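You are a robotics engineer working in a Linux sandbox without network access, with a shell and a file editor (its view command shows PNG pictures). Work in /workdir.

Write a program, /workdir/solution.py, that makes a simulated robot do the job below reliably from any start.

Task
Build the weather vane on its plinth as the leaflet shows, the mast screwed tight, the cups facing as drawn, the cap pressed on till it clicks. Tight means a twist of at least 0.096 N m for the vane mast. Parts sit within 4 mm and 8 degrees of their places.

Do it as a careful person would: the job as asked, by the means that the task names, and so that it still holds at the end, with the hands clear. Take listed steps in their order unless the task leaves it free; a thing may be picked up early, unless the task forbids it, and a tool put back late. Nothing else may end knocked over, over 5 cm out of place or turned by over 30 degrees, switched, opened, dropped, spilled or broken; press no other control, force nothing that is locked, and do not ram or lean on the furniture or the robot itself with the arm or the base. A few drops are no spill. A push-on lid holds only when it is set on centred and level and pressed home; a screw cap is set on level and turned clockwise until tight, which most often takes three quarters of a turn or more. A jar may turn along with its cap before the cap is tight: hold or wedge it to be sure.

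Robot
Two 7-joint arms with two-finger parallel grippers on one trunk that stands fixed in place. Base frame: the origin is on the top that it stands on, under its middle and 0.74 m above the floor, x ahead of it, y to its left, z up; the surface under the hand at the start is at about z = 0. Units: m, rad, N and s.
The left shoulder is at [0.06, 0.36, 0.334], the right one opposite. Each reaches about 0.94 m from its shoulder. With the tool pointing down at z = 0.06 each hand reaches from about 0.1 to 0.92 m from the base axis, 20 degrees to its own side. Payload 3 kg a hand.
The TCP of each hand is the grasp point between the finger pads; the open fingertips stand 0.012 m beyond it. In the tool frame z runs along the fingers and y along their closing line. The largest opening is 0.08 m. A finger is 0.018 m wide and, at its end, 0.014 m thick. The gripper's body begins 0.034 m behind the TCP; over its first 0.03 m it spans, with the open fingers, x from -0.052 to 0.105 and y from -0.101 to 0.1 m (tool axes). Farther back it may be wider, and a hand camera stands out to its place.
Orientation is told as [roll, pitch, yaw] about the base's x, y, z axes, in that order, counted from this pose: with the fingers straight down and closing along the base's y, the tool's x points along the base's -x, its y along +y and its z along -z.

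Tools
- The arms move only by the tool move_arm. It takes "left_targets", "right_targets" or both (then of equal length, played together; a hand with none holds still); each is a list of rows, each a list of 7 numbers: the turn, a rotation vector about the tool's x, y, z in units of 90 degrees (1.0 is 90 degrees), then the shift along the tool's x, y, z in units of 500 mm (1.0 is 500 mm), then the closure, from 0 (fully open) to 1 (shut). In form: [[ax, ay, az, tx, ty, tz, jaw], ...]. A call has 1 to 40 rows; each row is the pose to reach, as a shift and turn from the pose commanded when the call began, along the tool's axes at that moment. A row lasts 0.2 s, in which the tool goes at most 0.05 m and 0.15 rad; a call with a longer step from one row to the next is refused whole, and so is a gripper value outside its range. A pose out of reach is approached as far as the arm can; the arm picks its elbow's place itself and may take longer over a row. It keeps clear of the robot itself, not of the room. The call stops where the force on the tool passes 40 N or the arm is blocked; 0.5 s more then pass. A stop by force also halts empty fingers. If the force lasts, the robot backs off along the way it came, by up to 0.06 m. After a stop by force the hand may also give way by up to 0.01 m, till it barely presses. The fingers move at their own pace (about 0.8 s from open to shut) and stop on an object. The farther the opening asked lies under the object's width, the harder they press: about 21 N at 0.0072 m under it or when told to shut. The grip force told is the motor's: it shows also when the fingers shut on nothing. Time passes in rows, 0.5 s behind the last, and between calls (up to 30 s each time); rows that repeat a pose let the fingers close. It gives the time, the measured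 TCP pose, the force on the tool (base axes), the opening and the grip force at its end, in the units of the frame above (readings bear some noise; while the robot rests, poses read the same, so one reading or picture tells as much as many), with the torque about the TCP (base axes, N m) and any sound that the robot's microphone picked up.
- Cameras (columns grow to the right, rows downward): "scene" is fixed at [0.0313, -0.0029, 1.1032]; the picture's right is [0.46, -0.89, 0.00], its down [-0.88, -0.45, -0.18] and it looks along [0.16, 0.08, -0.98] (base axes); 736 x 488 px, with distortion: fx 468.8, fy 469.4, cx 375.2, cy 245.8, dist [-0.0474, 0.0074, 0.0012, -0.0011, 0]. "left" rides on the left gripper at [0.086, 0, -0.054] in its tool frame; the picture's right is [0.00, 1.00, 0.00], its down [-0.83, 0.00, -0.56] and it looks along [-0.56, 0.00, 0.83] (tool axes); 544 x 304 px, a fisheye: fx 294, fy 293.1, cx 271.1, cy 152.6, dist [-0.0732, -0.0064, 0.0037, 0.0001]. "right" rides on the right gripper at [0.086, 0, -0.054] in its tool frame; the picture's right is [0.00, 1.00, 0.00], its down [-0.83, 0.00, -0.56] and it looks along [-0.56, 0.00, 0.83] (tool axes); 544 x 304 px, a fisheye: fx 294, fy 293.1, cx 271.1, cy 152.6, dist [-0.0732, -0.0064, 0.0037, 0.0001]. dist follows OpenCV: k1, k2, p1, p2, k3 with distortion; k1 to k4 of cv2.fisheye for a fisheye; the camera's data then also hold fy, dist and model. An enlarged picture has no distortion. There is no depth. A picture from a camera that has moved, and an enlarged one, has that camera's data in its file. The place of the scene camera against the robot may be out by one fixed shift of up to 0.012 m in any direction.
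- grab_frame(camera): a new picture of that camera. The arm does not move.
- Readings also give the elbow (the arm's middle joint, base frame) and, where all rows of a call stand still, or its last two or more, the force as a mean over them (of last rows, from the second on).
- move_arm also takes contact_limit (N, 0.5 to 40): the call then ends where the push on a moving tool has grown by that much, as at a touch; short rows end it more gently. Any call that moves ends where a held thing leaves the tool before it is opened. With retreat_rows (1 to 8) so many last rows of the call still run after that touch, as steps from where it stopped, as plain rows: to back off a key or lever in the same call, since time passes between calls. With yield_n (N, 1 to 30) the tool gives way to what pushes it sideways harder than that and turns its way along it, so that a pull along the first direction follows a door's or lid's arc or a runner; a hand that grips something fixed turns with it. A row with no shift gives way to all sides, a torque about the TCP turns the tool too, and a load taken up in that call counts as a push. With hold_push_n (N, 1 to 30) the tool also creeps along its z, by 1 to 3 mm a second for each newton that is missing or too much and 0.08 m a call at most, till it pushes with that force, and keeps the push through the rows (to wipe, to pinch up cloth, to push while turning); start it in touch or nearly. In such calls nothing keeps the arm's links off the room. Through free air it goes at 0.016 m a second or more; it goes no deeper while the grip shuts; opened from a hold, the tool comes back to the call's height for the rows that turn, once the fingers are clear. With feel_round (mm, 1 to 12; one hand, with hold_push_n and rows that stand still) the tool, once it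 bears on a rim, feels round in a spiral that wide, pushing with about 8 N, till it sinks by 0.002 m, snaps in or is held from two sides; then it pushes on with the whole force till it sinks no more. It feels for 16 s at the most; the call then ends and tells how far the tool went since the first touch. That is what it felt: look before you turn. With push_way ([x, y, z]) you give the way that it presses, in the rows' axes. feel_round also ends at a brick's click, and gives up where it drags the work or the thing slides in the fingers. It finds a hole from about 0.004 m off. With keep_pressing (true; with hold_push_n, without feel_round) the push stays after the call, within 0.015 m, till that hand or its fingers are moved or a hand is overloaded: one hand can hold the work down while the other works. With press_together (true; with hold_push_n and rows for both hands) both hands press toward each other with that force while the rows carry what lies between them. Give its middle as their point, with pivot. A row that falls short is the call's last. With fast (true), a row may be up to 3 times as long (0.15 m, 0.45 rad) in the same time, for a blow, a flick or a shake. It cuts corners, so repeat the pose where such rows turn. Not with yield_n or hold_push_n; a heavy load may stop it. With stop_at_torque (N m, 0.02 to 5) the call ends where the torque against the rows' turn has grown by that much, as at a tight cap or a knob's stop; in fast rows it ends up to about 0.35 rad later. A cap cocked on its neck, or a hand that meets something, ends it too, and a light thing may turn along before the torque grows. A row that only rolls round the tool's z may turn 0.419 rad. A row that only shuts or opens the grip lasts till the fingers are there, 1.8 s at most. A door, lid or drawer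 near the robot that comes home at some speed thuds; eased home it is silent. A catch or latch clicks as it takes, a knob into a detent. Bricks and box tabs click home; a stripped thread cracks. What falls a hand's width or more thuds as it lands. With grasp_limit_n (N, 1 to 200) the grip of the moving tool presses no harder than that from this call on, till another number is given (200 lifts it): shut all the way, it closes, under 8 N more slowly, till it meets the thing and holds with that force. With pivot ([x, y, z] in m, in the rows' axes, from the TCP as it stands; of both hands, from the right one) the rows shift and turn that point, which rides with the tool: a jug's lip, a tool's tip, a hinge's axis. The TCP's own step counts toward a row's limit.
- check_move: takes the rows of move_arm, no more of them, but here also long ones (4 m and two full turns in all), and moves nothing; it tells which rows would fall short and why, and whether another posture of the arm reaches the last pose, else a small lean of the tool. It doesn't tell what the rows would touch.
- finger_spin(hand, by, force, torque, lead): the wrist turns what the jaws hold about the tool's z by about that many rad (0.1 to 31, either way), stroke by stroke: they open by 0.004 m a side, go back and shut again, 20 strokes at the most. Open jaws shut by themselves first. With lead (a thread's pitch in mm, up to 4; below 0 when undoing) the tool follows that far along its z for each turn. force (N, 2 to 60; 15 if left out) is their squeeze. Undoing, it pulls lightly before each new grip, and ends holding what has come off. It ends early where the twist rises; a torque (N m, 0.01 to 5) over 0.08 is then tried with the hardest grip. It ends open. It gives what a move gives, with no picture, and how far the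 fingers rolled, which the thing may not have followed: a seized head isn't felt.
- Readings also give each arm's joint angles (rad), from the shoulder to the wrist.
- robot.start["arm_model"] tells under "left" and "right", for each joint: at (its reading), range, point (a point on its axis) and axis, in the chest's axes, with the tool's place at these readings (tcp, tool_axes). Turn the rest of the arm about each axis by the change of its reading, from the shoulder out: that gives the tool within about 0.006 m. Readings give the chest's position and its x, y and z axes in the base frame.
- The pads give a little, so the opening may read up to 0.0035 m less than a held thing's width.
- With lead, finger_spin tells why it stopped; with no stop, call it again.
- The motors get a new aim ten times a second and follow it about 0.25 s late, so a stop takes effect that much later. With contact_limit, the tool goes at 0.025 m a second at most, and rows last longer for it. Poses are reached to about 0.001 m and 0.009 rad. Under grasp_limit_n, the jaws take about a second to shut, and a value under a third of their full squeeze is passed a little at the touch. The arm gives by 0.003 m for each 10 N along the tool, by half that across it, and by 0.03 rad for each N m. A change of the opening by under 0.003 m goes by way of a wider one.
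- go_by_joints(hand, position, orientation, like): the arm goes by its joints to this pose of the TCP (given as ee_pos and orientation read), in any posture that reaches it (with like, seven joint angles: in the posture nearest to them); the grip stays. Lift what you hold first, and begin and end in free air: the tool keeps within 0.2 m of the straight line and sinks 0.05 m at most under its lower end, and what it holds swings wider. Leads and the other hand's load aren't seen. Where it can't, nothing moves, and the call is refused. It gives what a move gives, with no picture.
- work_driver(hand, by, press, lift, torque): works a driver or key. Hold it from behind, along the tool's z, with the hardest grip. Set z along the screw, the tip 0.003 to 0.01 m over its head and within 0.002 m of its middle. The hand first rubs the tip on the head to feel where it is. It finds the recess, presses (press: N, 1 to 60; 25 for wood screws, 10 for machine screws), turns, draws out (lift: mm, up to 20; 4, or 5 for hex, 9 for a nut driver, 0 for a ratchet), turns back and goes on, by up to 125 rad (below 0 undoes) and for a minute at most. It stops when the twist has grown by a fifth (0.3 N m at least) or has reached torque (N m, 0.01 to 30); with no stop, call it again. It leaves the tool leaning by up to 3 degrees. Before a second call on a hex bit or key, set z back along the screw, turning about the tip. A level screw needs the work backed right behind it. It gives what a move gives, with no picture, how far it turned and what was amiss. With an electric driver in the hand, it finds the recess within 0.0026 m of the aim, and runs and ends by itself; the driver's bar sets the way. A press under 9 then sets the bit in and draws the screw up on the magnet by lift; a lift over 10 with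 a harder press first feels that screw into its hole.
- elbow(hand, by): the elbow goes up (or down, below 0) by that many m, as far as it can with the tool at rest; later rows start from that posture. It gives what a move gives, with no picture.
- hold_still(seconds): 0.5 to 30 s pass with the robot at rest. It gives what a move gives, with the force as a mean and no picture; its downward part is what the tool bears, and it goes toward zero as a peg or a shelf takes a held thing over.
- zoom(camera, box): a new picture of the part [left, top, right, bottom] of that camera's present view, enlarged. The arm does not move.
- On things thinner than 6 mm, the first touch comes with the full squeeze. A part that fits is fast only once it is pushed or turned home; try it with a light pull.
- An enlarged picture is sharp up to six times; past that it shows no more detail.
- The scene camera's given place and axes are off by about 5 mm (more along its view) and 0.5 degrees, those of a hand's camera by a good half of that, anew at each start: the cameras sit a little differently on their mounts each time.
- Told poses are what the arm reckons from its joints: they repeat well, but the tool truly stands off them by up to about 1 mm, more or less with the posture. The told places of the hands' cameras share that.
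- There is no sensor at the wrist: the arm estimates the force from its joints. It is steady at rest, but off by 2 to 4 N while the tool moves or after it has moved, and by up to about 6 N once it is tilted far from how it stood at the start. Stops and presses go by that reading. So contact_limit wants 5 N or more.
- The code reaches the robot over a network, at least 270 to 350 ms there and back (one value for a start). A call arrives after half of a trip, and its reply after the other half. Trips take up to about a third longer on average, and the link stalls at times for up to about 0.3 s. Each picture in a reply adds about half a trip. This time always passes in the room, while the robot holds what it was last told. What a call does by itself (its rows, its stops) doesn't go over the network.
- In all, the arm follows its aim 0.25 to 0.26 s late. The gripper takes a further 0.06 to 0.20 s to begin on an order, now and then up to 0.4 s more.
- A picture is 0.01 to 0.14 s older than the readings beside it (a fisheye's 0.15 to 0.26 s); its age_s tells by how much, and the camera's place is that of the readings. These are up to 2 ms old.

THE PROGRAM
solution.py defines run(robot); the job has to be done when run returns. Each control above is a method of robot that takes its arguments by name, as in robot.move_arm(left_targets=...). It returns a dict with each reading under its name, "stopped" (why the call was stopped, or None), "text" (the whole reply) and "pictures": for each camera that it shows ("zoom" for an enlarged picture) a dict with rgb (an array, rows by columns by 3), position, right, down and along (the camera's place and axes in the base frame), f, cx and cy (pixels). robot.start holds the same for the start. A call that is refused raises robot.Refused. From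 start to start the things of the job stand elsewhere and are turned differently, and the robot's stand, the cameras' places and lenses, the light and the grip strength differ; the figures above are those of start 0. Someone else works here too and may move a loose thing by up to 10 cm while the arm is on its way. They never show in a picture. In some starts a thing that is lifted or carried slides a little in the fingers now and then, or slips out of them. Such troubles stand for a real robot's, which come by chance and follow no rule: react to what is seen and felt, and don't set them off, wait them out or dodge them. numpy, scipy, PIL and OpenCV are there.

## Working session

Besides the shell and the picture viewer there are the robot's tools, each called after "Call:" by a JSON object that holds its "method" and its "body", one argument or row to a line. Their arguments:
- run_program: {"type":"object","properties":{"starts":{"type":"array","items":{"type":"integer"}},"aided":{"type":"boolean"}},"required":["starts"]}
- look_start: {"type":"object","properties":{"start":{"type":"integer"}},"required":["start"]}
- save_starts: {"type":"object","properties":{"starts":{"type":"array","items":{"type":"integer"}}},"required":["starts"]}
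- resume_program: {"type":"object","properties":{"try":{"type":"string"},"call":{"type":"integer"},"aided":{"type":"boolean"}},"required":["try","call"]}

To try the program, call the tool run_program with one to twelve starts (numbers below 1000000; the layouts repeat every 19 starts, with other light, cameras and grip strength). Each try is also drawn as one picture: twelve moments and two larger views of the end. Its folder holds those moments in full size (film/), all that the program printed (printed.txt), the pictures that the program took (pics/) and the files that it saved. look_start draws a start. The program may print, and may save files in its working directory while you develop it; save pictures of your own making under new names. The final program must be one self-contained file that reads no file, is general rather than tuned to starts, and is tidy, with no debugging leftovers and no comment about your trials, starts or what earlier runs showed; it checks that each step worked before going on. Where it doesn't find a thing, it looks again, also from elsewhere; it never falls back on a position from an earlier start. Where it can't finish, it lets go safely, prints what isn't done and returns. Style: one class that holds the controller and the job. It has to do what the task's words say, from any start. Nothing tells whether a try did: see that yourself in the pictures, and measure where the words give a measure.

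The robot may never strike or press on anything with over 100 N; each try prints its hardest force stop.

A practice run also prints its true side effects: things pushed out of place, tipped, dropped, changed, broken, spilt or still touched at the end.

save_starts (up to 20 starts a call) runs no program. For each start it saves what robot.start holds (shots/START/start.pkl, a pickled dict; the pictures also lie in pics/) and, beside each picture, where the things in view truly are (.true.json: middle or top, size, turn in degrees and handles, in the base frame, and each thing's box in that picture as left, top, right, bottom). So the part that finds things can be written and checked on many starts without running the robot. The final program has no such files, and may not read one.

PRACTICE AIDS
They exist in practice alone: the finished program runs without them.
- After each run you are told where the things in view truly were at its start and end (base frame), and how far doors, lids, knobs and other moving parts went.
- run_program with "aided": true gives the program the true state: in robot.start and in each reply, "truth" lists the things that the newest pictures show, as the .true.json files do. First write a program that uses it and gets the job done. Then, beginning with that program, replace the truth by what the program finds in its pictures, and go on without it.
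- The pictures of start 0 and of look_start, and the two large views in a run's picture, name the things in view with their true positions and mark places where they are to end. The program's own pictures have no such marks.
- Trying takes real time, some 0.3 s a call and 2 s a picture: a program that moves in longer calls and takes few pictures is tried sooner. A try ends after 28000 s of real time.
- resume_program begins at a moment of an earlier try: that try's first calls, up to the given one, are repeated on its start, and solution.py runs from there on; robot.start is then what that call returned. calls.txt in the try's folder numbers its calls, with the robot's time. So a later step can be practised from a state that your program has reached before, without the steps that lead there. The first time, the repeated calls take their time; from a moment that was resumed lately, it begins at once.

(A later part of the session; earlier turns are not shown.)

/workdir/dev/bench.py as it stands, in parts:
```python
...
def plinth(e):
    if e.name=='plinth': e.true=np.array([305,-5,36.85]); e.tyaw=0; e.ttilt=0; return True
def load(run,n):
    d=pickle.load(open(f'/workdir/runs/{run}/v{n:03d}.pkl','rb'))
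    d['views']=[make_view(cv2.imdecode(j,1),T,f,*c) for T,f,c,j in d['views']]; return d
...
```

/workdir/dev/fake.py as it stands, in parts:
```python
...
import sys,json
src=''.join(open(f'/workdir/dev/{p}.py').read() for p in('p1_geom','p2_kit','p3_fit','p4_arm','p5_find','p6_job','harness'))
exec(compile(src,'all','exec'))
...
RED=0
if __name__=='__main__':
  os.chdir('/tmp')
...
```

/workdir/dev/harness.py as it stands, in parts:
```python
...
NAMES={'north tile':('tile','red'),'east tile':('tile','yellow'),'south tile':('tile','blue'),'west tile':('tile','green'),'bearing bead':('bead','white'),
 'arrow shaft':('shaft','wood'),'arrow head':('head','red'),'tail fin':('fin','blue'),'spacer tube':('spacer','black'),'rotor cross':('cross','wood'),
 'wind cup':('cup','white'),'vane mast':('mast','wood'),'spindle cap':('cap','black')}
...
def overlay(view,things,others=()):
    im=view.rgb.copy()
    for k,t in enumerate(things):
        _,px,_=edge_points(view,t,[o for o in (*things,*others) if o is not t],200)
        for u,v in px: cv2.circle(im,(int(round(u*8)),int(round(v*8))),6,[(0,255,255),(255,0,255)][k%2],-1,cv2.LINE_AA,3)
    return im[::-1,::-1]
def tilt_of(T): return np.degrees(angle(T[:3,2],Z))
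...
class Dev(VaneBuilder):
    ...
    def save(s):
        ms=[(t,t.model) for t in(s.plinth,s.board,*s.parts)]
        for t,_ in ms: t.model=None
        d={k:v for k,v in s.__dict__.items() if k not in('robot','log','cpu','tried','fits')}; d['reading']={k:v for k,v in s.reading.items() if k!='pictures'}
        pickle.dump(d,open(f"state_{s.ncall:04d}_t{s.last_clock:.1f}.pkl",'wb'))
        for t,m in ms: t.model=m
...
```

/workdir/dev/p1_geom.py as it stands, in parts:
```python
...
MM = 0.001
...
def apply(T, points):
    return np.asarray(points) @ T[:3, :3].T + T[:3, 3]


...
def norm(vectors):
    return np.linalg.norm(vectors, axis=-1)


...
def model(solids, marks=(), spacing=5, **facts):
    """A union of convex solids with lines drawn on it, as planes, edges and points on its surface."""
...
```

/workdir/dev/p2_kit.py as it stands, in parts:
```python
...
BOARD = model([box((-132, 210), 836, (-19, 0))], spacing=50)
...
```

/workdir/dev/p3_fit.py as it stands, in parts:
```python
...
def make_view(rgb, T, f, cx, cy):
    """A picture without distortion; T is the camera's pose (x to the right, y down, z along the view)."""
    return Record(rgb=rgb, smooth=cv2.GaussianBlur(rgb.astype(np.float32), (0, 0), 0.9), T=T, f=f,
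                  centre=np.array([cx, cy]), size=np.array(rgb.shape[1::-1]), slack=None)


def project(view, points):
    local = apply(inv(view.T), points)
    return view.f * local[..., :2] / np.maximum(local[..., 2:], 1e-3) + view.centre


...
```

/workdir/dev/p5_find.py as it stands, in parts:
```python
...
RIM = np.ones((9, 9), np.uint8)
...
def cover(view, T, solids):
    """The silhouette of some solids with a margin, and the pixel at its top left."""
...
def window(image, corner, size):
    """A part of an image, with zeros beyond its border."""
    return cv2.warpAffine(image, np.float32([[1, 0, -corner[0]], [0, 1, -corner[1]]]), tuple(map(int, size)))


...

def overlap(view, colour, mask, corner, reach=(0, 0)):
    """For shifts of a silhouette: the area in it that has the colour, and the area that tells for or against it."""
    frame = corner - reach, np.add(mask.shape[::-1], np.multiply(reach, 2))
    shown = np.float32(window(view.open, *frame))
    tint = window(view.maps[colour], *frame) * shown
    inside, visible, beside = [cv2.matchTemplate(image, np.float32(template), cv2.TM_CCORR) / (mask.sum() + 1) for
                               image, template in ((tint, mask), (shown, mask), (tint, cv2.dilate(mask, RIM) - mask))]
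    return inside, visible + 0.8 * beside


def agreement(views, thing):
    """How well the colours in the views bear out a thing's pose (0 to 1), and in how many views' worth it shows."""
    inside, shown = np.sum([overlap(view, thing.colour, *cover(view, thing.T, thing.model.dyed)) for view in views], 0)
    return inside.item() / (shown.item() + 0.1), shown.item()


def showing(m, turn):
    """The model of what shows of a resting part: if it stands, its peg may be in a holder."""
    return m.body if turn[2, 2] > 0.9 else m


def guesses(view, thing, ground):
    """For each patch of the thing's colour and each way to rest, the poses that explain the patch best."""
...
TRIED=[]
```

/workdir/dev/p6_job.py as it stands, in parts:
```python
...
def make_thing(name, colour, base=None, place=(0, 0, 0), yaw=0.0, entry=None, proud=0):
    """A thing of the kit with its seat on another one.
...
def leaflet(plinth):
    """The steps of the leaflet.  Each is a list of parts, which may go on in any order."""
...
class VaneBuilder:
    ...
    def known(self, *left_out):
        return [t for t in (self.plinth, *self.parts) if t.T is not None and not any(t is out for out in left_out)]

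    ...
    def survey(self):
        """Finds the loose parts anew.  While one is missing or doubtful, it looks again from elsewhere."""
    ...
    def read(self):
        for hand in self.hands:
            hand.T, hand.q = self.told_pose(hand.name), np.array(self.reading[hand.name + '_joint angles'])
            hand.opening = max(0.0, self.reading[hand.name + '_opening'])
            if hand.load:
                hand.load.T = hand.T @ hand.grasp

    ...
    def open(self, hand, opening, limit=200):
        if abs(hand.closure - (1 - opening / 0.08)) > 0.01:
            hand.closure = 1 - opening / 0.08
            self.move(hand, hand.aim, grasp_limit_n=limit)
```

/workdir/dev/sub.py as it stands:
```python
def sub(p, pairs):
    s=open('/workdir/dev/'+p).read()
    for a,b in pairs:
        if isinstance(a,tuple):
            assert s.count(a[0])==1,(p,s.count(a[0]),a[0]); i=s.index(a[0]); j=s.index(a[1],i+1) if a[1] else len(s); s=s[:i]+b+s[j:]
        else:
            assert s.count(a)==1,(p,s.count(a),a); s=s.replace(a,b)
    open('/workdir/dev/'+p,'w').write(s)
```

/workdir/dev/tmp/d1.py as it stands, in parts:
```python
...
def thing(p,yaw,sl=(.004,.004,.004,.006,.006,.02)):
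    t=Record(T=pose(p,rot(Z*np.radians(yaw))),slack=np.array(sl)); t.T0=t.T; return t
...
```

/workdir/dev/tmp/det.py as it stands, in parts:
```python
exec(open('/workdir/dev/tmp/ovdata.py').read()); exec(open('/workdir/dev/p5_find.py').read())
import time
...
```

Call:
{"method": "run_program", "body": {
  "starts": [10,11,12,14,15,16],
  "aided": true
}}

```text
start 10: the program ran to its end; ended at 222 s after 129 calls; force stops 0; side effects: none; picture: runs/016_start10/film.png
truly, at the start (base frame, m): north tile middle [0.245, 0.265, 0.044], turned 0.0 degrees; east tile middle [0.245, 0.165, 0.044], turned 0.0 degrees; south tile middle [0.245, 0.315, 0.044], turned 0.0 degrees; west tile middle [0.245, 0.215, 0.044], turned 0.0 degrees; bearing bead middle [0.47, 0.07, 0.026], turned -90.0 degrees; arrow shaft middle [0.455, 0.255, 0.029], turned -90.0 degrees; arrow head middle [0.36, 0.173, 0.041], turned -90.0 degrees; tail fin middle [0.36, 0.315, 0.044], turned -90.0 degrees; spacer tube middle [0.47, 0.005, 0.04], turned -90.0 degrees; rotor cross middle [0.405, -0.295, 0.03], turned -45.0 degrees; wind cup middle [0.223, -0.338, 0.047], turned 79.0 degrees; wind cup middle [0.29, -0.111, 0.047], turned -117.0 degrees; wind cup middle [0.356, -0.111, 0.047], turned 121.0 degrees; wind cup middle [0.21, -0.239, 0.047], turned -36.0 degrees; vane mast middle [0.47, -0.14, 0.115], turned -90.0 degrees; spindle cap middle [0.47, -0.065, 0.028], turned -90.0 degrees
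truly, at the end (base frame, m): north tile middle [0.331, 0.104, 0.022], turned 6.0 degrees; east tile middle [0.245, 0.165, 0.044], turned 0.0 degrees; south tile middle [0.245, 0.315, 0.044], turned 0.0 degrees; west tile middle [0.447, 0.146, 0.024], turned 179.0 degrees; bearing bead middle [0.36, 0.132, 0.027], turned 101.0 degrees; arrow shaft middle [0.269, 0.079, 0.045], turned -112.0 degrees; arrow head middle [0.251, -0.141, 0.032], turned 116.0 degrees; tail fin middle [0.418, 0.201, 0.021], turned -40.0 degrees; spacer tube middle [0.47, 0.005, 0.04], turned -90.0 degrees; rotor cross middle [0.405, -0.295, 0.03], turned -45.0 degrees; wind cup middle [0.311, -0.265, 0.033], turned 8.0 degrees; wind cup middle [0.356, 0.255, 0.035], turned 129.0 degrees; wind cup middle [0.258, -0.12, 0.035], turned -153.0 degrees; wind cup middle [0.21, -0.239, 0.047], turned -37.0 degrees; vane mast middle [0.47, -0.14, 0.115], turned -90.0 degrees; spindle cap middle [0.379, 0.19, 0.028], turned -120.0 degrees

start 11: the program ran to its end; ended at 211 s after 126 calls; force stops 0; side effects: none; picture: runs/016_start11/film.png
truly, at the start (base frame, m): north tile middle [0.245, 0.265, 0.044], turned 0.0 degrees; east tile middle [0.245, 0.165, 0.044], turned 0.0 degrees; south tile middle [0.245, 0.315, 0.044], turned 0.0 degrees; west tile middle [0.245, 0.215, 0.044], turned 0.0 degrees; bearing bead middle [0.47, 0.07, 0.026], turned -90.0 degrees; arrow shaft middle [0.455, 0.255, 0.029], turned -90.0 degrees; arrow head middle [0.36, 0.173, 0.041], turned -90.0 degrees; tail fin middle [0.36, 0.315, 0.044], turned -90.0 degrees; spacer tube middle [0.47, 0.005, 0.04], turned -90.0 degrees; rotor cross middle [0.405, -0.295, 0.03], turned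 -45.0 degrees; wind cup middle [0.245, -0.3, 0.048], turned -90.0 degrees; wind cup middle [0.416, 0.085, 0.047], turned 103.0 degrees; wind cup middle [0.307, -0.112, 0.047], turned -21.0 degrees; wind cup middle [0.245, -0.375, 0.048], turned -90.0 degrees; vane mast middle [0.47, -0.14, 0.115], turned -90.0 degrees; spindle cap middle [0.47, -0.065, 0.028], turned -90.0 degrees
truly, at the end (base frame, m): north tile middle [0.313, 0.194, 0.022], turned 17.0 degrees; east tile middle [0.245, 0.165, 0.044], turned 0.0 degrees; south tile middle [0.397, 0.167, 0.022], turned -30.0 degrees; west tile middle [0.245, 0.215, 0.044], turned 0.0 degrees; bearing bead middle [0.47, 0.07, 0.026], turned -90.0 degrees; arrow shaft middle [0.455, 0.255, 0.029], turned -90.0 degrees; arrow head middle [0.379, -0.075, 0.04], turned -88.0 degrees; tail fin middle [0.39, 0.021, 0.046], turned -73.0 degrees; spacer tube middle [0.407, -0.084, 0.025], turned -30.0 degrees; rotor cross middle [0.405, -0.295, 0.03], turned -45.0 degrees; wind cup middle [0.32, -0.161, 0.033], turned -107.0 degrees; wind cup middle [0.401, 0.027, 0.035], turned -131.0 degrees; wind cup middle [0.418, -0.163, 0.033], turned 73.0 degrees; wind cup middle [0.245, -0.375, 0.048], turned -90.0 degrees; vane mast middle [0.299, -0.207, 0.115], turned -103.0 degrees; spindle cap middle [0.348, 0.143, 0.028], turned -144.0 degrees

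start 12: the program ran to its end; ended at 230 s after 135 calls; force stops 0; side effects: none; picture: runs/016_start12/film.png
truly, at the start (base frame, m): north tile middle [0.245, 0.265, 0.044], turned 0.0 degrees; east tile middle [0.245, 0.165, 0.044], turned 0.0 degrees; south tile middle [0.245, 0.315, 0.044], turned 0.0 degrees; west tile middle [0.245, 0.215, 0.044], turned 0.0 degrees; bearing bead middle [0.47, 0.07, 0.026], turned -90.0 degrees; arrow shaft middle [0.455, 0.255, 0.029], turned -90.0 degrees; arrow head middle [0.36, 0.173, 0.041], turned -90.0 degrees; tail fin middle [0.36, 0.315, 0.044], turned -90.0 degrees; spacer tube middle [0.47, 0.005, 0.04], turned -90.0 degrees; rotor cross middle [0.405, -0.295, 0.03], turned -45.0 degrees; wind cup middle [0.216, -0.339, 0.047], turned -137.0 degrees; wind cup middle [0.426, -0.059, 0.047], turned 81.0 degrees; wind cup middle [0.282, -0.121, 0.047], turned -59.0 degrees; wind cup middle [0.409, -0.153, 0.047], turned 4.0 degrees; vane mast middle [0.47, -0.14, 0.115], turned -90.0 degrees; spindle cap middle [0.47, -0.065, 0.028], turned -90.0 degrees
truly, at the end (base frame, m): north tile middle [0.245, 0.265, 0.044], turned 0.0 degrees; east tile middle [0.29, 0.145, 0.042], turned -62.0 degrees; south tile middle [0.368, 0.108, 0.039], turned 106.0 degrees; west tile middle [0.245, 0.215, 0.044], turned 0.0 degrees; bearing bead middle [0.47, 0.07, 0.026], turned -90.0 degrees; arrow shaft middle [0.455, 0.255, 0.029], turned -90.0 degrees; arrow head middle [0.345, -0.226, 0.021], turned -37.0 degrees; tail fin middle [0.389, 0.266, 0.027], turned -17.0 degrees; spacer tube middle [0.349, -0.266, 0.04], turned -96.0 degrees; rotor cross middle [0.318, -0.092, 0.049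], turned -4.0 degrees; wind cup middle [0.399, -0.235, 0.033], turned -131.0 degrees; wind cup middle [0.316, 0.149, 0.035], turned 27.0 degrees; wind cup middle [0.278, -0.175, 0.033], turned -76.0 degrees; wind cup middle [0.322, 0.229, 0.035], turned -46.0 degrees; vane mast middle [0.47, -0.14, 0.115], turned -90.0 degrees; spindle cap middle [0.353, 0.241, 0.028], turned -137.0 degrees

start 14: the program ran to its end; ended at 269 s after 140 calls; force stops 0; side effects: none; picture: runs/016_start14/film.png
truly, at the start (base frame, m): north tile middle [0.245, 0.265, 0.044], turned 0.0 degrees; east tile middle [0.245, 0.165, 0.044], turned 0.0 degrees; south tile middle [0.245, 0.315, 0.044], turned 0.0 degrees; west tile middle [0.245, 0.215, 0.044], turned 0.0 degrees; bearing bead middle [0.47, 0.07, 0.026], turned -90.0 degrees; arrow shaft middle [0.455, 0.255, 0.029], turned -90.0 degrees; arrow head middle [0.36, 0.173, 0.041], turned -90.0 degrees; tail fin middle [0.36, 0.315, 0.044], turned -90.0 degrees; spacer tube middle [0.47, 0.005, 0.04], turned -90.0 degrees; rotor cross middle [0.405, -0.295, 0.03], turned -45.0 degrees; wind cup middle [0.355, -0.141, 0.047], turned 92.0 degrees; wind cup middle [0.191, -0.044, 0.047], turned -72.0 degrees; wind cup middle [0.245, -0.225, 0.048], turned -90.0 degrees; wind cup middle [0.245, -0.375, 0.048], turned -90.0 degrees; vane mast middle [0.47, -0.14, 0.115], turned -90.0 degrees; spindle cap middle [0.47, -0.065, 0.028], turned -90.0 degrees
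truly, at the end (base frame, m): north tile middle [0.245, 0.265, 0.044], turned 0.0 degrees; east tile middle [0.245, 0.165, 0.044], turned 0.0 degrees; south tile middle [0.318, 0.135, 0.039], turned -13.0 degrees; west tile middle [0.288, 0.094, 0.034], turned 10.0 degrees; bearing bead middle [0.316, -0.17, 0.026], turned 94.0 degrees; arrow shaft middle [0.266, 0.114, 0.029], turned -173.0 degrees; arrow head middle [0.332, -0.231, 0.021], turned -92.0 degrees; tail fin middle [0.287, 0.316, 0.027], turned -146.0 degrees; spacer tube middle [0.35, -0.276, 0.04], turned -146.0 degrees; rotor cross middle [0.405, -0.295, 0.03], turned -45.0 degrees; wind cup middle [0.388, -0.181, 0.035], turned 1.0 degrees; wind cup middle [0.377, -0.096, 0.033], turned 144.0 degrees; wind cup middle [0.292, -0.127, 0.033], turned -91.0 degrees; wind cup middle [0.264, -0.269, 0.04], turned -95.0 degrees; vane mast middle [0.47, -0.14, 0.115], turned -90.0 degrees; spindle cap middle [0.47, -0.065, 0.028], turned -90.0 degrees

start 15: the program ran to its end; ended at 208 s after 128 calls; force stops 0; side effects: none; picture: runs/016_start15/film.png
truly, at the start (base frame, m): north tile middle [0.245, 0.265, 0.044], turned 0.0 degrees; east tile middle [0.245, 0.165, 0.044], turned 0.0 degrees; south tile middle [0.245, 0.315, 0.044], turned 0.0 degrees; west tile middle [0.245, 0.215, 0.044], turned 0.0 degrees; bearing bead middle [0.47, 0.07, 0.026], turned -90.0 degrees; arrow shaft middle [0.455, 0.255, 0.029], turned -90.0 degrees; arrow head middle [0.36, 0.173, 0.041], turned -90.0 degrees; tail fin middle [0.36, 0.315, 0.044], turned -90.0 degrees; spacer tube middle [0.47, 0.005, 0.04], turned -90.0 degrees; rotor cross middle [0.405, -0.295, 0.03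], turned -45.0 degrees; wind cup middle [0.317, -0.155, 0.047], turned -179.0 degrees; wind cup middle [0.383, -0.126, 0.047], turned 55.0 degrees; wind cup middle [0.204, -0.244, 0.047], turned -25.0 degrees; wind cup middle [0.196, -0.311, 0.047], turned 167.0 degrees; vane mast middle [0.47, -0.14, 0.115], turned -90.0 degrees; spindle cap middle [0.47, -0.065, 0.028], turned -90.0 degrees
truly, at the end (base frame, m): north tile middle [0.293, 0.11, 0.022], turned 113.0 degrees; east tile middle [0.297, 0.302, 0.022], turned 50.0 degrees; south tile middle [0.245, 0.315, 0.044], turned 0.0 degrees; west tile middle [0.245, 0.215, 0.044], turned 0.0 degrees; bearing bead middle [-0.922, 0.348, -0.732], turned -135.0 degrees; arrow shaft middle [0.455, 0.255, 0.029], turned -90.0 degrees; arrow head middle [0.411, -0.071, 0.021], turned -19.0 degrees; tail fin middle [0.34, 0.273, 0.041], turned -75.0 degrees; spacer tube middle [0.38, 0.099, 0.025], turned -75.0 degrees; rotor cross middle [0.405, -0.295, 0.03], turned -45.0 degrees; wind cup middle [0.262, -0.105, 0.033], turned 129.0 degrees; wind cup middle [0.383, -0.126, 0.047], turned 55.0 degrees; wind cup middle [0.182, -0.29, 0.035], turned -25.0 degrees; wind cup middle [0.271, -0.194, 0.036], turned 150.0 degrees; vane mast middle [0.356, -0.272, 0.044], turned -26.0 degrees; spindle cap middle [0.47, -0.065, 0.028], turned -90.0 degrees

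start 16: the program ran to its end; ended at 222 s after 129 calls; force stops 0; side effects: none; picture: runs/016_start16/film.png
truly, at the start (base frame, m): north tile middle [0.245, 0.365, 0.044], turned 0.0 degrees; east tile middle [0.245, 0.265, 0.044], turned 0.0 degrees; south tile middle [0.245, 0.415, 0.044], turned 0.0 degrees; west tile middle [0.245, 0.315, 0.044], turned 0.0 degrees; bearing bead middle [0.47, 0.17, 0.026], turned -90.0 degrees; arrow shaft middle [0.455, 0.355, 0.029], turned -90.0 degrees; arrow head middle [0.36, 0.273, 0.041], turned -90.0 degrees; tail fin middle [0.36, 0.415, 0.044], turned -90.0 degrees; spacer tube middle [0.47, 0.105, 0.04], turned -90.0 degrees; rotor cross middle [0.405, -0.195, 0.03], turned -45.0 degrees; wind cup middle [0.242, -0.168, 0.047], turned -6.0 degrees; wind cup middle [0.206, -0.064, 0.047], turned 64.0 degrees; wind cup middle [0.194, -0.268, 0.047], turned 176.0 degrees; wind cup middle [0.272, -0.006, 0.047], turned -18.0 degrees; vane mast middle [0.47, -0.04, 0.115], turned -90.0 degrees; spindle cap middle [0.47, 0.035, 0.028], turned -90.0 degrees
truly, at the end (base frame, m): north tile middle [0.386, 0.358, 0.022], turned 17.0 degrees; east tile middle [0.244, 0.265, 0.044], turned -1.0 degrees; south tile middle [0.244, 0.415, 0.044], turned 0.0 degrees; west tile middle [0.333, 0.368, 0.022], turned 28.0 degrees; bearing bead middle [0.357, 0.332, 0.027], turned -166.0 degrees; arrow shaft middle [0.298, 0.358, 0.058], turned -66.0 degrees; arrow head middle [0.274, 0.315, 0.034], turned 163.0 degrees; tail fin middle [0.408, 0.272, 0.021], turned 75.0 degrees; spacer tube middle [0.237, 0.211, 0.025], turned 49.0 degrees; rotor cross middle [0.405, -0.195, 0.03],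 turned -45.0 degrees; wind cup middle [0.242, -0.168, 0.047], turned -6.0 degrees; wind cup middle [0.307, 0.359, 0.035], turned 108.0 degrees; wind cup middle [0.279, 0.278, 0.038], turned -68.0 degrees; wind cup middle [0.319, -0.2, 0.033], turned -103.0 degrees; vane mast middle [0.47, -0.04, 0.115], turned -90.0 degrees; spindle cap middle [0.47, 0.035, 0.028], turned -90.0 degrees
```

```bash
cd /workdir; cat /tmp/f1.txt; cat > dev/tmp/sc.py <<'E'
"""replays the scatter pictures through survey()"""
import sys,glob
src=''.join(open(f'/workdir/dev/{p}.py').read() for p in('p1_geom','p2_kit','p3_fit','p4_arm','p5_find','p6_job','harness'))
exec(compile(src,'all','exec'))
def truth_of(d):
    out=[]
    for st in d['sets']:
        for t in st['truth']:
            if t['name'] in NAMES and not any(t['name']==u['name'] and norm(np.subtract(t['centre'],u['centre']))<0.004 for u in out): out.append(t)
    return out
class B(VaneBuilder):
    def __init__(s,run):
        s.d=d=pickle.load(open(f'/workdir/runs/{run}/scatter.pkl','rb')); s.k=0
        s.hands=[Record(T=T,opening=o,load=None) for T,o in d['sets'][0]['hands']]
        s.plinth=make_thing('plinth','brown'); s.steps=leaflet(s.plinth); s.parts=[p for x in s.steps for p in x]; s.plinth.T=d['plinth']
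        s.board=Record(model=BOARD,T=d['board'],built=True); s.stand=np.zeros((0,4)); s.random=np.random.default_rng(0)
        for p,(n,c,T) in zip(s.parts,d['parts']): p.T=T
        s.all=[]
    def overview(s,first):
        st=s.d['sets'][s.k]; s.k+=1
        for h,(T,o) in zip(s.hands,st['hands']): h.T=T
        vs=[make_view(cv2.imdecode(j,1),T,f,*c) for T,f,c,j in st['views']]; s.all+=vs; return vs
    def find_part(s,views,part,*a,**k):
        TRIED.clear(); c=time.process_time(); ok=super().find_part(views,part,*a,**k)
        part.info=(s.k,max((t.score for t in TRIED),default=0),time.process_time()-c+getattr(part,'info',(0,0,0))[2]); part.tried=list(TRIED); return ok
if __name__=='__main__':
  for n in sys.argv[1:]:
    b=B(f'016_start{n}'); tr=truth_of(b.d); old=[p.T for p in b.parts]; c=time.process_time(); b.survey(); print('== start',n,'sets',b.k,'cpu %.0f'%(time.process_time()-c))
    for p,o in zip(b.parts,old):
        if p.T is None: print('  MISSING',p.colour,p.name,'%d %.2f %.0fs'%p.info,[(t['centre'],t['tilt']) for t in tr if NAMES[t['name']][0]==p.name and (p.name!='tile' or NAMES[t['name']][1]==p.colour)]); continue
        pts=apply(p.T,p.model.corners); mid=apply(p.T,p.model.middle)
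        cs=[t for t in tr if NAMES[t['name']][0]==p.name]; t=min(cs,key=lambda t:norm(t['centre']-mid))
        tl=tilt_of(p.T); et=min(abs(tilt_of(p.T@S)-t['tilt']) for S in p.model.same); e=(mid-t['centre'])/MM; ez=(np.array([pts[:,2].min(),pts[:,2].max()])-t['foot_top_z'])/MM
        bad=norm(e)>5 or et>7
        if bad or p.info[0]>1: print('  BAD' if bad else '  ok ',p.colour,p.name,'%d %.2f %.0fs'%p.info,t['centre'],e.round(),'tilt %.0f/%d'%(tl,t['tilt']),ez.round())
    ims=[overlay(v,b.known()[1:]) for v in b.all[:6]]
    Image.fromarray(np.vstack([np.hstack([ims[k] for k in ks]) for ks in((2,0),(5,3))])).save(f'/tmp/sc{n}.jpg',quality=90)
E
export OMP_NUM_THREADS=1; (timeout 575 python3 dev/tmp/sc.py 10 11 12 > /tmp/f3.txt 2>&1 & timeout 575 python3 dev/tmp/sc.py 14 15 16 > /tmp/f2.txt 2>&1; wait); cat /tmp/f3.txt /tmp/f2.txt
```

```text
tile [-0. -0. -1.] D D D Dp D D
tile [0. 1. 0.] ADp AD AD AD AD aD
tile [1. 0. 0.] aADp AD D -[110  57] D aDp
tile [0. 0. 1.] -p[19 33] aaaA[ 53 134](51s) aaaa[ 80 102](48s) aaaa[158 -17](44s) aaaa[  25 -174](55s) aaaa[ -52 -176](45s)
```

```bash
cd /workdir && cat /tmp/f1.txt | tail -n +5; pkill -f reach.py; export OMP_NUM_THREADS=1; (timeout 400 python3 -u -m cProfile -o /tmp/prof dev/tmp/sc.py 10 > /tmp/f3.txt 2>&1 & timeout 400 python3 -u dev/tmp/sc.py 15 > /tmp/f2.txt 2>&1; wait); cat /tmp/f3.txt /tmp/f2.txt; python3 -c "
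import pstats; pstats.Stats('/tmp/prof').sort_stats('cumtime').print_stats(22)" | tail -26 | cut -c1-120
```

```text
== start 10 sets 4 cpu 272
  ok  red tile 2 0.49 26s [0.331, 0.104, 0.022] [ 1. -0.  0.] tilt 90/90 [0. 0.]
  ok  green tile 2 0.48 24s [0.447, 0.146, 0.024] [0. 1. 0.] tilt 94/95 [-0.  0.]
  ok  white bead 2 0.50 14s [0.36, 0.132, 0.027] [-1.  0.  1.] tilt 90/90 [ 3. -2.]
  BAD wood shaft 2 0.50 68s [0.269, 0.079, 0.045] [-2. -0. -1.] tilt 17/168 [ 4. -5.]
  ok  red head 2 0.55 37s [0.251, -0.141, 0.032] [-1. -0.  0.] tilt 85/90 [-3.  4.]
  MISSING black cap 4 0.31 67s [([0.379, 0.19, 0.028], 0)]
== start 15 sets 4 cpu 231
  BAD wood mast 2 0.59 49s [0.356, -0.272, 0.044] [  5.  -0. -15.] tilt 90/81 [  4. -35.]
  ok  red tile 2 0.46 25s [0.293, 0.11, 0.022] [ 0. -0.  1.] tilt 84/90 [-2.  3.]
  MISSING white bead 4 0.20 43s [([-0.922, 0.348, -0.732], 90)]
  ok  black spacer 3 0.41 45s [0.38, 0.099, 0.025] [-1.  2. -0.] tilt 90/90 [ 2. -3.]
  ok  white cup 2 0.60 32s [0.271, -0.194, 0.036] [0. 0. 3.] tilt 63/63 [13.  1.]

   ncalls  tottime  percall  cumtime  percall filename:lineno(function)
    425/1    0.004    0.000  274.908  274.908 {built-in method builtins.exec}
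        1    0.001    0.001  274.908  274.908 dev/tmp/sc.py:1(<module>)
        1    0.000    0.000  273.866  273.866 all:1497(survey)
       24    0.001    0.000  263.183   10.966 dev/tmp/sc.py:23(find_part)
       24    0.001    0.000  263.182   10.966 all:1557(find_part)
       24    0.021    0.001  263.024   10.959 all:704(find)
   172435    7.277    0.000  205.493    0.001 all:635(overlap)
       76    0.004    0.000  189.404    2.492 all:712(sources)
    25397    0.668    0.000  182.094    0.007 all:645(agreement)
   517305  178.579    0.000  178.579    0.000 {matchTemplate}
        8    0.024    0.003  110.605   13.826 all:685(tumbled)
    16664    0.037    0.000  110.176    0.007 all:695(<lambda>)
     4971    0.028    0.000   67.382    0.014 all:709(belief)
     2844    1.079    0.000   56.062    0.020 all:656(guesses)
   330888    0.138    0.000   34.904    0.000 {built-in method builtins.sorted}
   215656    4.977    0.000   27.127    0.000 all:612(cover)
      354    0.645    0.002   24.249    0.068 all:424(fit)
    11366    0.011    0.000   22.744    0.002 {built-in method builtins.max}
     7186    0.812    0.000   15.981    0.002 all:376(edge_points)
  2104847   14.053    0.000   14.053    0.000 {method 'reduce' of 'numpy.ufunc' objects}
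    14372    3.869    0.000   13.323    0.001 all:357(hidden)
```

```bash
cd /workdir && python3 - <<'E'
exec(open('/workdir/dev/sub.py').read())
sub('p5_find.py',[
(("def overlap(","def showing("),'''def overlap(view, colour, mask, corner, reach=(0, 0)):
    """For shifts of a silhouette: the area in it that has the colour, and the area that tells for or against it."""
    frame = corner - reach, np.add(mask.shape[::-1], np.multiply(reach, 2))
    shown = np.float32(window(view.open, *frame))
    tint = window(view.maps[colour], *frame) * shown
    inside, visible, beside = [
        cv2.matchTemplate(image, np.float32(template), cv2.TM_CCORR) if any(reach) else np.vdot(image, template)
        for image, template in ((tint, mask), (shown, mask), (tint, cv2.dilate(mask, RIM) - mask))]
    return inside / (mask.sum() + 1), (visible + 0.8 * beside) / (mask.sum() + 1)


def agreement(views, thing):
    """How well the colours in the views bear out a thing's pose (0 to 1), and in how many views' worth it shows."""
    middle, inside, shown = apply(thing.T, thing.model.middle), 0, 0
    for view in views:
        margin = 1.5 * view.f * thing.model.radius / norm(middle - view.T[:3, 3])
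        if (np.abs(project(view, middle) - view.size / 2) < view.size / 2 + margin).all():
            inside, shown = np.add((inside, shown), overlap(view, thing.colour, *cover(view, thing.T, thing.model.dyed)))
    return inside / (shown + 0.1), shown


'''),
])
E
export OMP_NUM_THREADS=1; (timeout 570 python3 -u dev/tmp/sc.py 10 11 12 > /tmp/f3.txt 2>&1 & timeout 570 python3 -u dev/tmp/sc.py 14 16 > /tmp/f2.txt 2>&1; wait); cat /tmp/f3.txt /tmp/f2.txt
```

```text
== start 10 sets 4 cpu 107
  ok  red tile 2 0.49 7s [0.331, 0.104, 0.022] [ 1. -0.  0.] tilt 90/90 [0. 0.]
  ok  green tile 2 0.48 7s [0.447, 0.146, 0.024] [0. 1. 0.] tilt 94/95 [-0.  0.]
  ok  white bead 2 0.50 4s [0.36, 0.132, 0.027] [-1.  0.  1.] tilt 90/90 [ 3. -2.]
  BAD wood shaft 2 0.50 25s [0.269, 0.079, 0.045] [-2. -0. -1.] tilt 17/168 [ 4. -5.]
  ok  red head 2 0.55 12s [0.251, -0.141, 0.032] [-1. -0.  0.] tilt 85/90 [-3.  4.]
  MISSING black cap 4 0.31 24s [([0.379, 0.19, 0.028], 0)]
== start 11 sets 4 cpu 98
  ok  red tile 2 0.52 7s [0.313, 0.194, 0.022] [ 0. -0.  1.] tilt 90/90 [1. 1.]
  ok  blue fin 2 0.63 8s [0.39, 0.021, 0.046] [-0. -0.  0.] tilt 54/54 [ 4. -1.]
  MISSING white cup 4 0.17 31s [([0.32, -0.161, 0.033], 69), ([0.401, 0.027, 0.035], 83), ([0.418, -0.163, 0.033], 69), ([0.245, -0.375, 0.048], 0)]
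  BAD black cap 4 0.36 26s [0.348, 0.143, 0.028] [ 4.  3. -0.] tilt 0/94 [ 4. -4.]
== start 12 sets 4 cpu 134
  ok  blue tile 2 0.50 7s [0.368, 0.108, 0.039] [-0. -1. -1.] tilt 90/90 [-1. -1.]
  ok  yellow tile 2 0.52 7s [0.29, 0.145, 0.042] [-0. -3.  3.] tilt 17/11 [1. 5.]
  ok  white bead 2 0.56 4s [0.47, 0.07, 0.026] [-1. -1. -0.] tilt 0/0 [-0. -0.]
  BAD blue fin 2 0.58 14s [0.389, 0.266, 0.027] [ 1. -0. -6.] tilt 90/80 [  2. -13.]
  ok  black spacer 2 0.52 6s [0.349, -0.266, 0.04] [-0. -1. -0.] tilt 0/0 [-0. -0.]
  BAD wood cross 2 0.53 14s [0.318, -0.092, 0.049] [ -1.   3. -12.] tilt 166/14 [  2. -14.]
  ok  white cup 2 0.53 12s [0.322, 0.229, 0.035] [ 1.  2. -1.] tilt 90/90 [-2. -2.]
  ok  white cup 3 0.51 22s [0.316, 0.149, 0.035] [1. 1. 1.] tilt 95/90 [-1.  2.]
  BAD black cap 4 0.38 28s [0.353, 0.241, 0.028] [-59. -79.  -1.] tilt 0/180 [-1. -1.]
== start 14 sets 3 cpu 80
  ok  green tile 2 0.53 7s [0.288, 0.094, 0.034] [ 1. -2.  2.] tilt 63/64 [5. 1.]
  ok  blue tile 2 0.50 7s [0.318, 0.135, 0.039] [ 0. -1.  1.] tilt 90/90 [1. 1.]
  BAD white bead 2 0.47 5s [0.316, -0.17, 0.026] [-0. -0.  2.] tilt 13/180 [0. 3.]
  BAD wood shaft 1 0.60 11s [0.266, 0.114, 0.029] [-0. -1. -0.] tilt 0/180 [-0. -0.]
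  BAD blue fin 1 0.63 3s [0.287, 0.316, 0.027] [ 1.  1. -6.] tilt 90/82 [  5. -17.]
  ok  black spacer 2 0.46 5s [0.35, -0.276, 0.04] [-1. -1.  0.] tilt 0/0 [0. 1.]
  ok  white cup 3 0.50 24s [0.264, -0.269, 0.04] [-1. -0.  1.] tilt 83/84 [ 4. -3.]
== start 16 sets 4 cpu 161
  ok  red tile 2 0.52 9s [0.386, 0.358, 0.022] [ 0. -1. -0.] tilt 90/90 [-0. -0.]
  ok  green tile 3 0.54 16s [0.333, 0.368, 0.022] [ 0.  0. -0.] tilt 90/90 [-0. -0.]
  ok  white bead 2 0.59 5s [0.357, 0.332, 0.027] [ 0. -1.  1.] tilt 90/90 [ 3. -2.]
  BAD wood shaft 2 0.52 34s [0.298, 0.358, 0.058] [-0. -1. -2.] tilt 3/90 [-0. -2.]
  BAD red head 3 0.49 22s [0.274, 0.315, 0.034] [  1.  -0. -12.] tilt 90/143 [  7. -31.]
  ok  black spacer 4 0.41 20s [0.237, 0.211, 0.025] [ 0.  1. -2.] tilt 90/90 [ 0. -4.]
  ok  white cup 2 0.67 13s [0.279, 0.278, 0.038] [-0.  0. -0.] tilt 101/103 [11. -7.]
  BAD white cup 3 0.46 27s [0.307, 0.359, 0.035] [-11.   5.   1.] tilt 90/90 [1. 0.]
```

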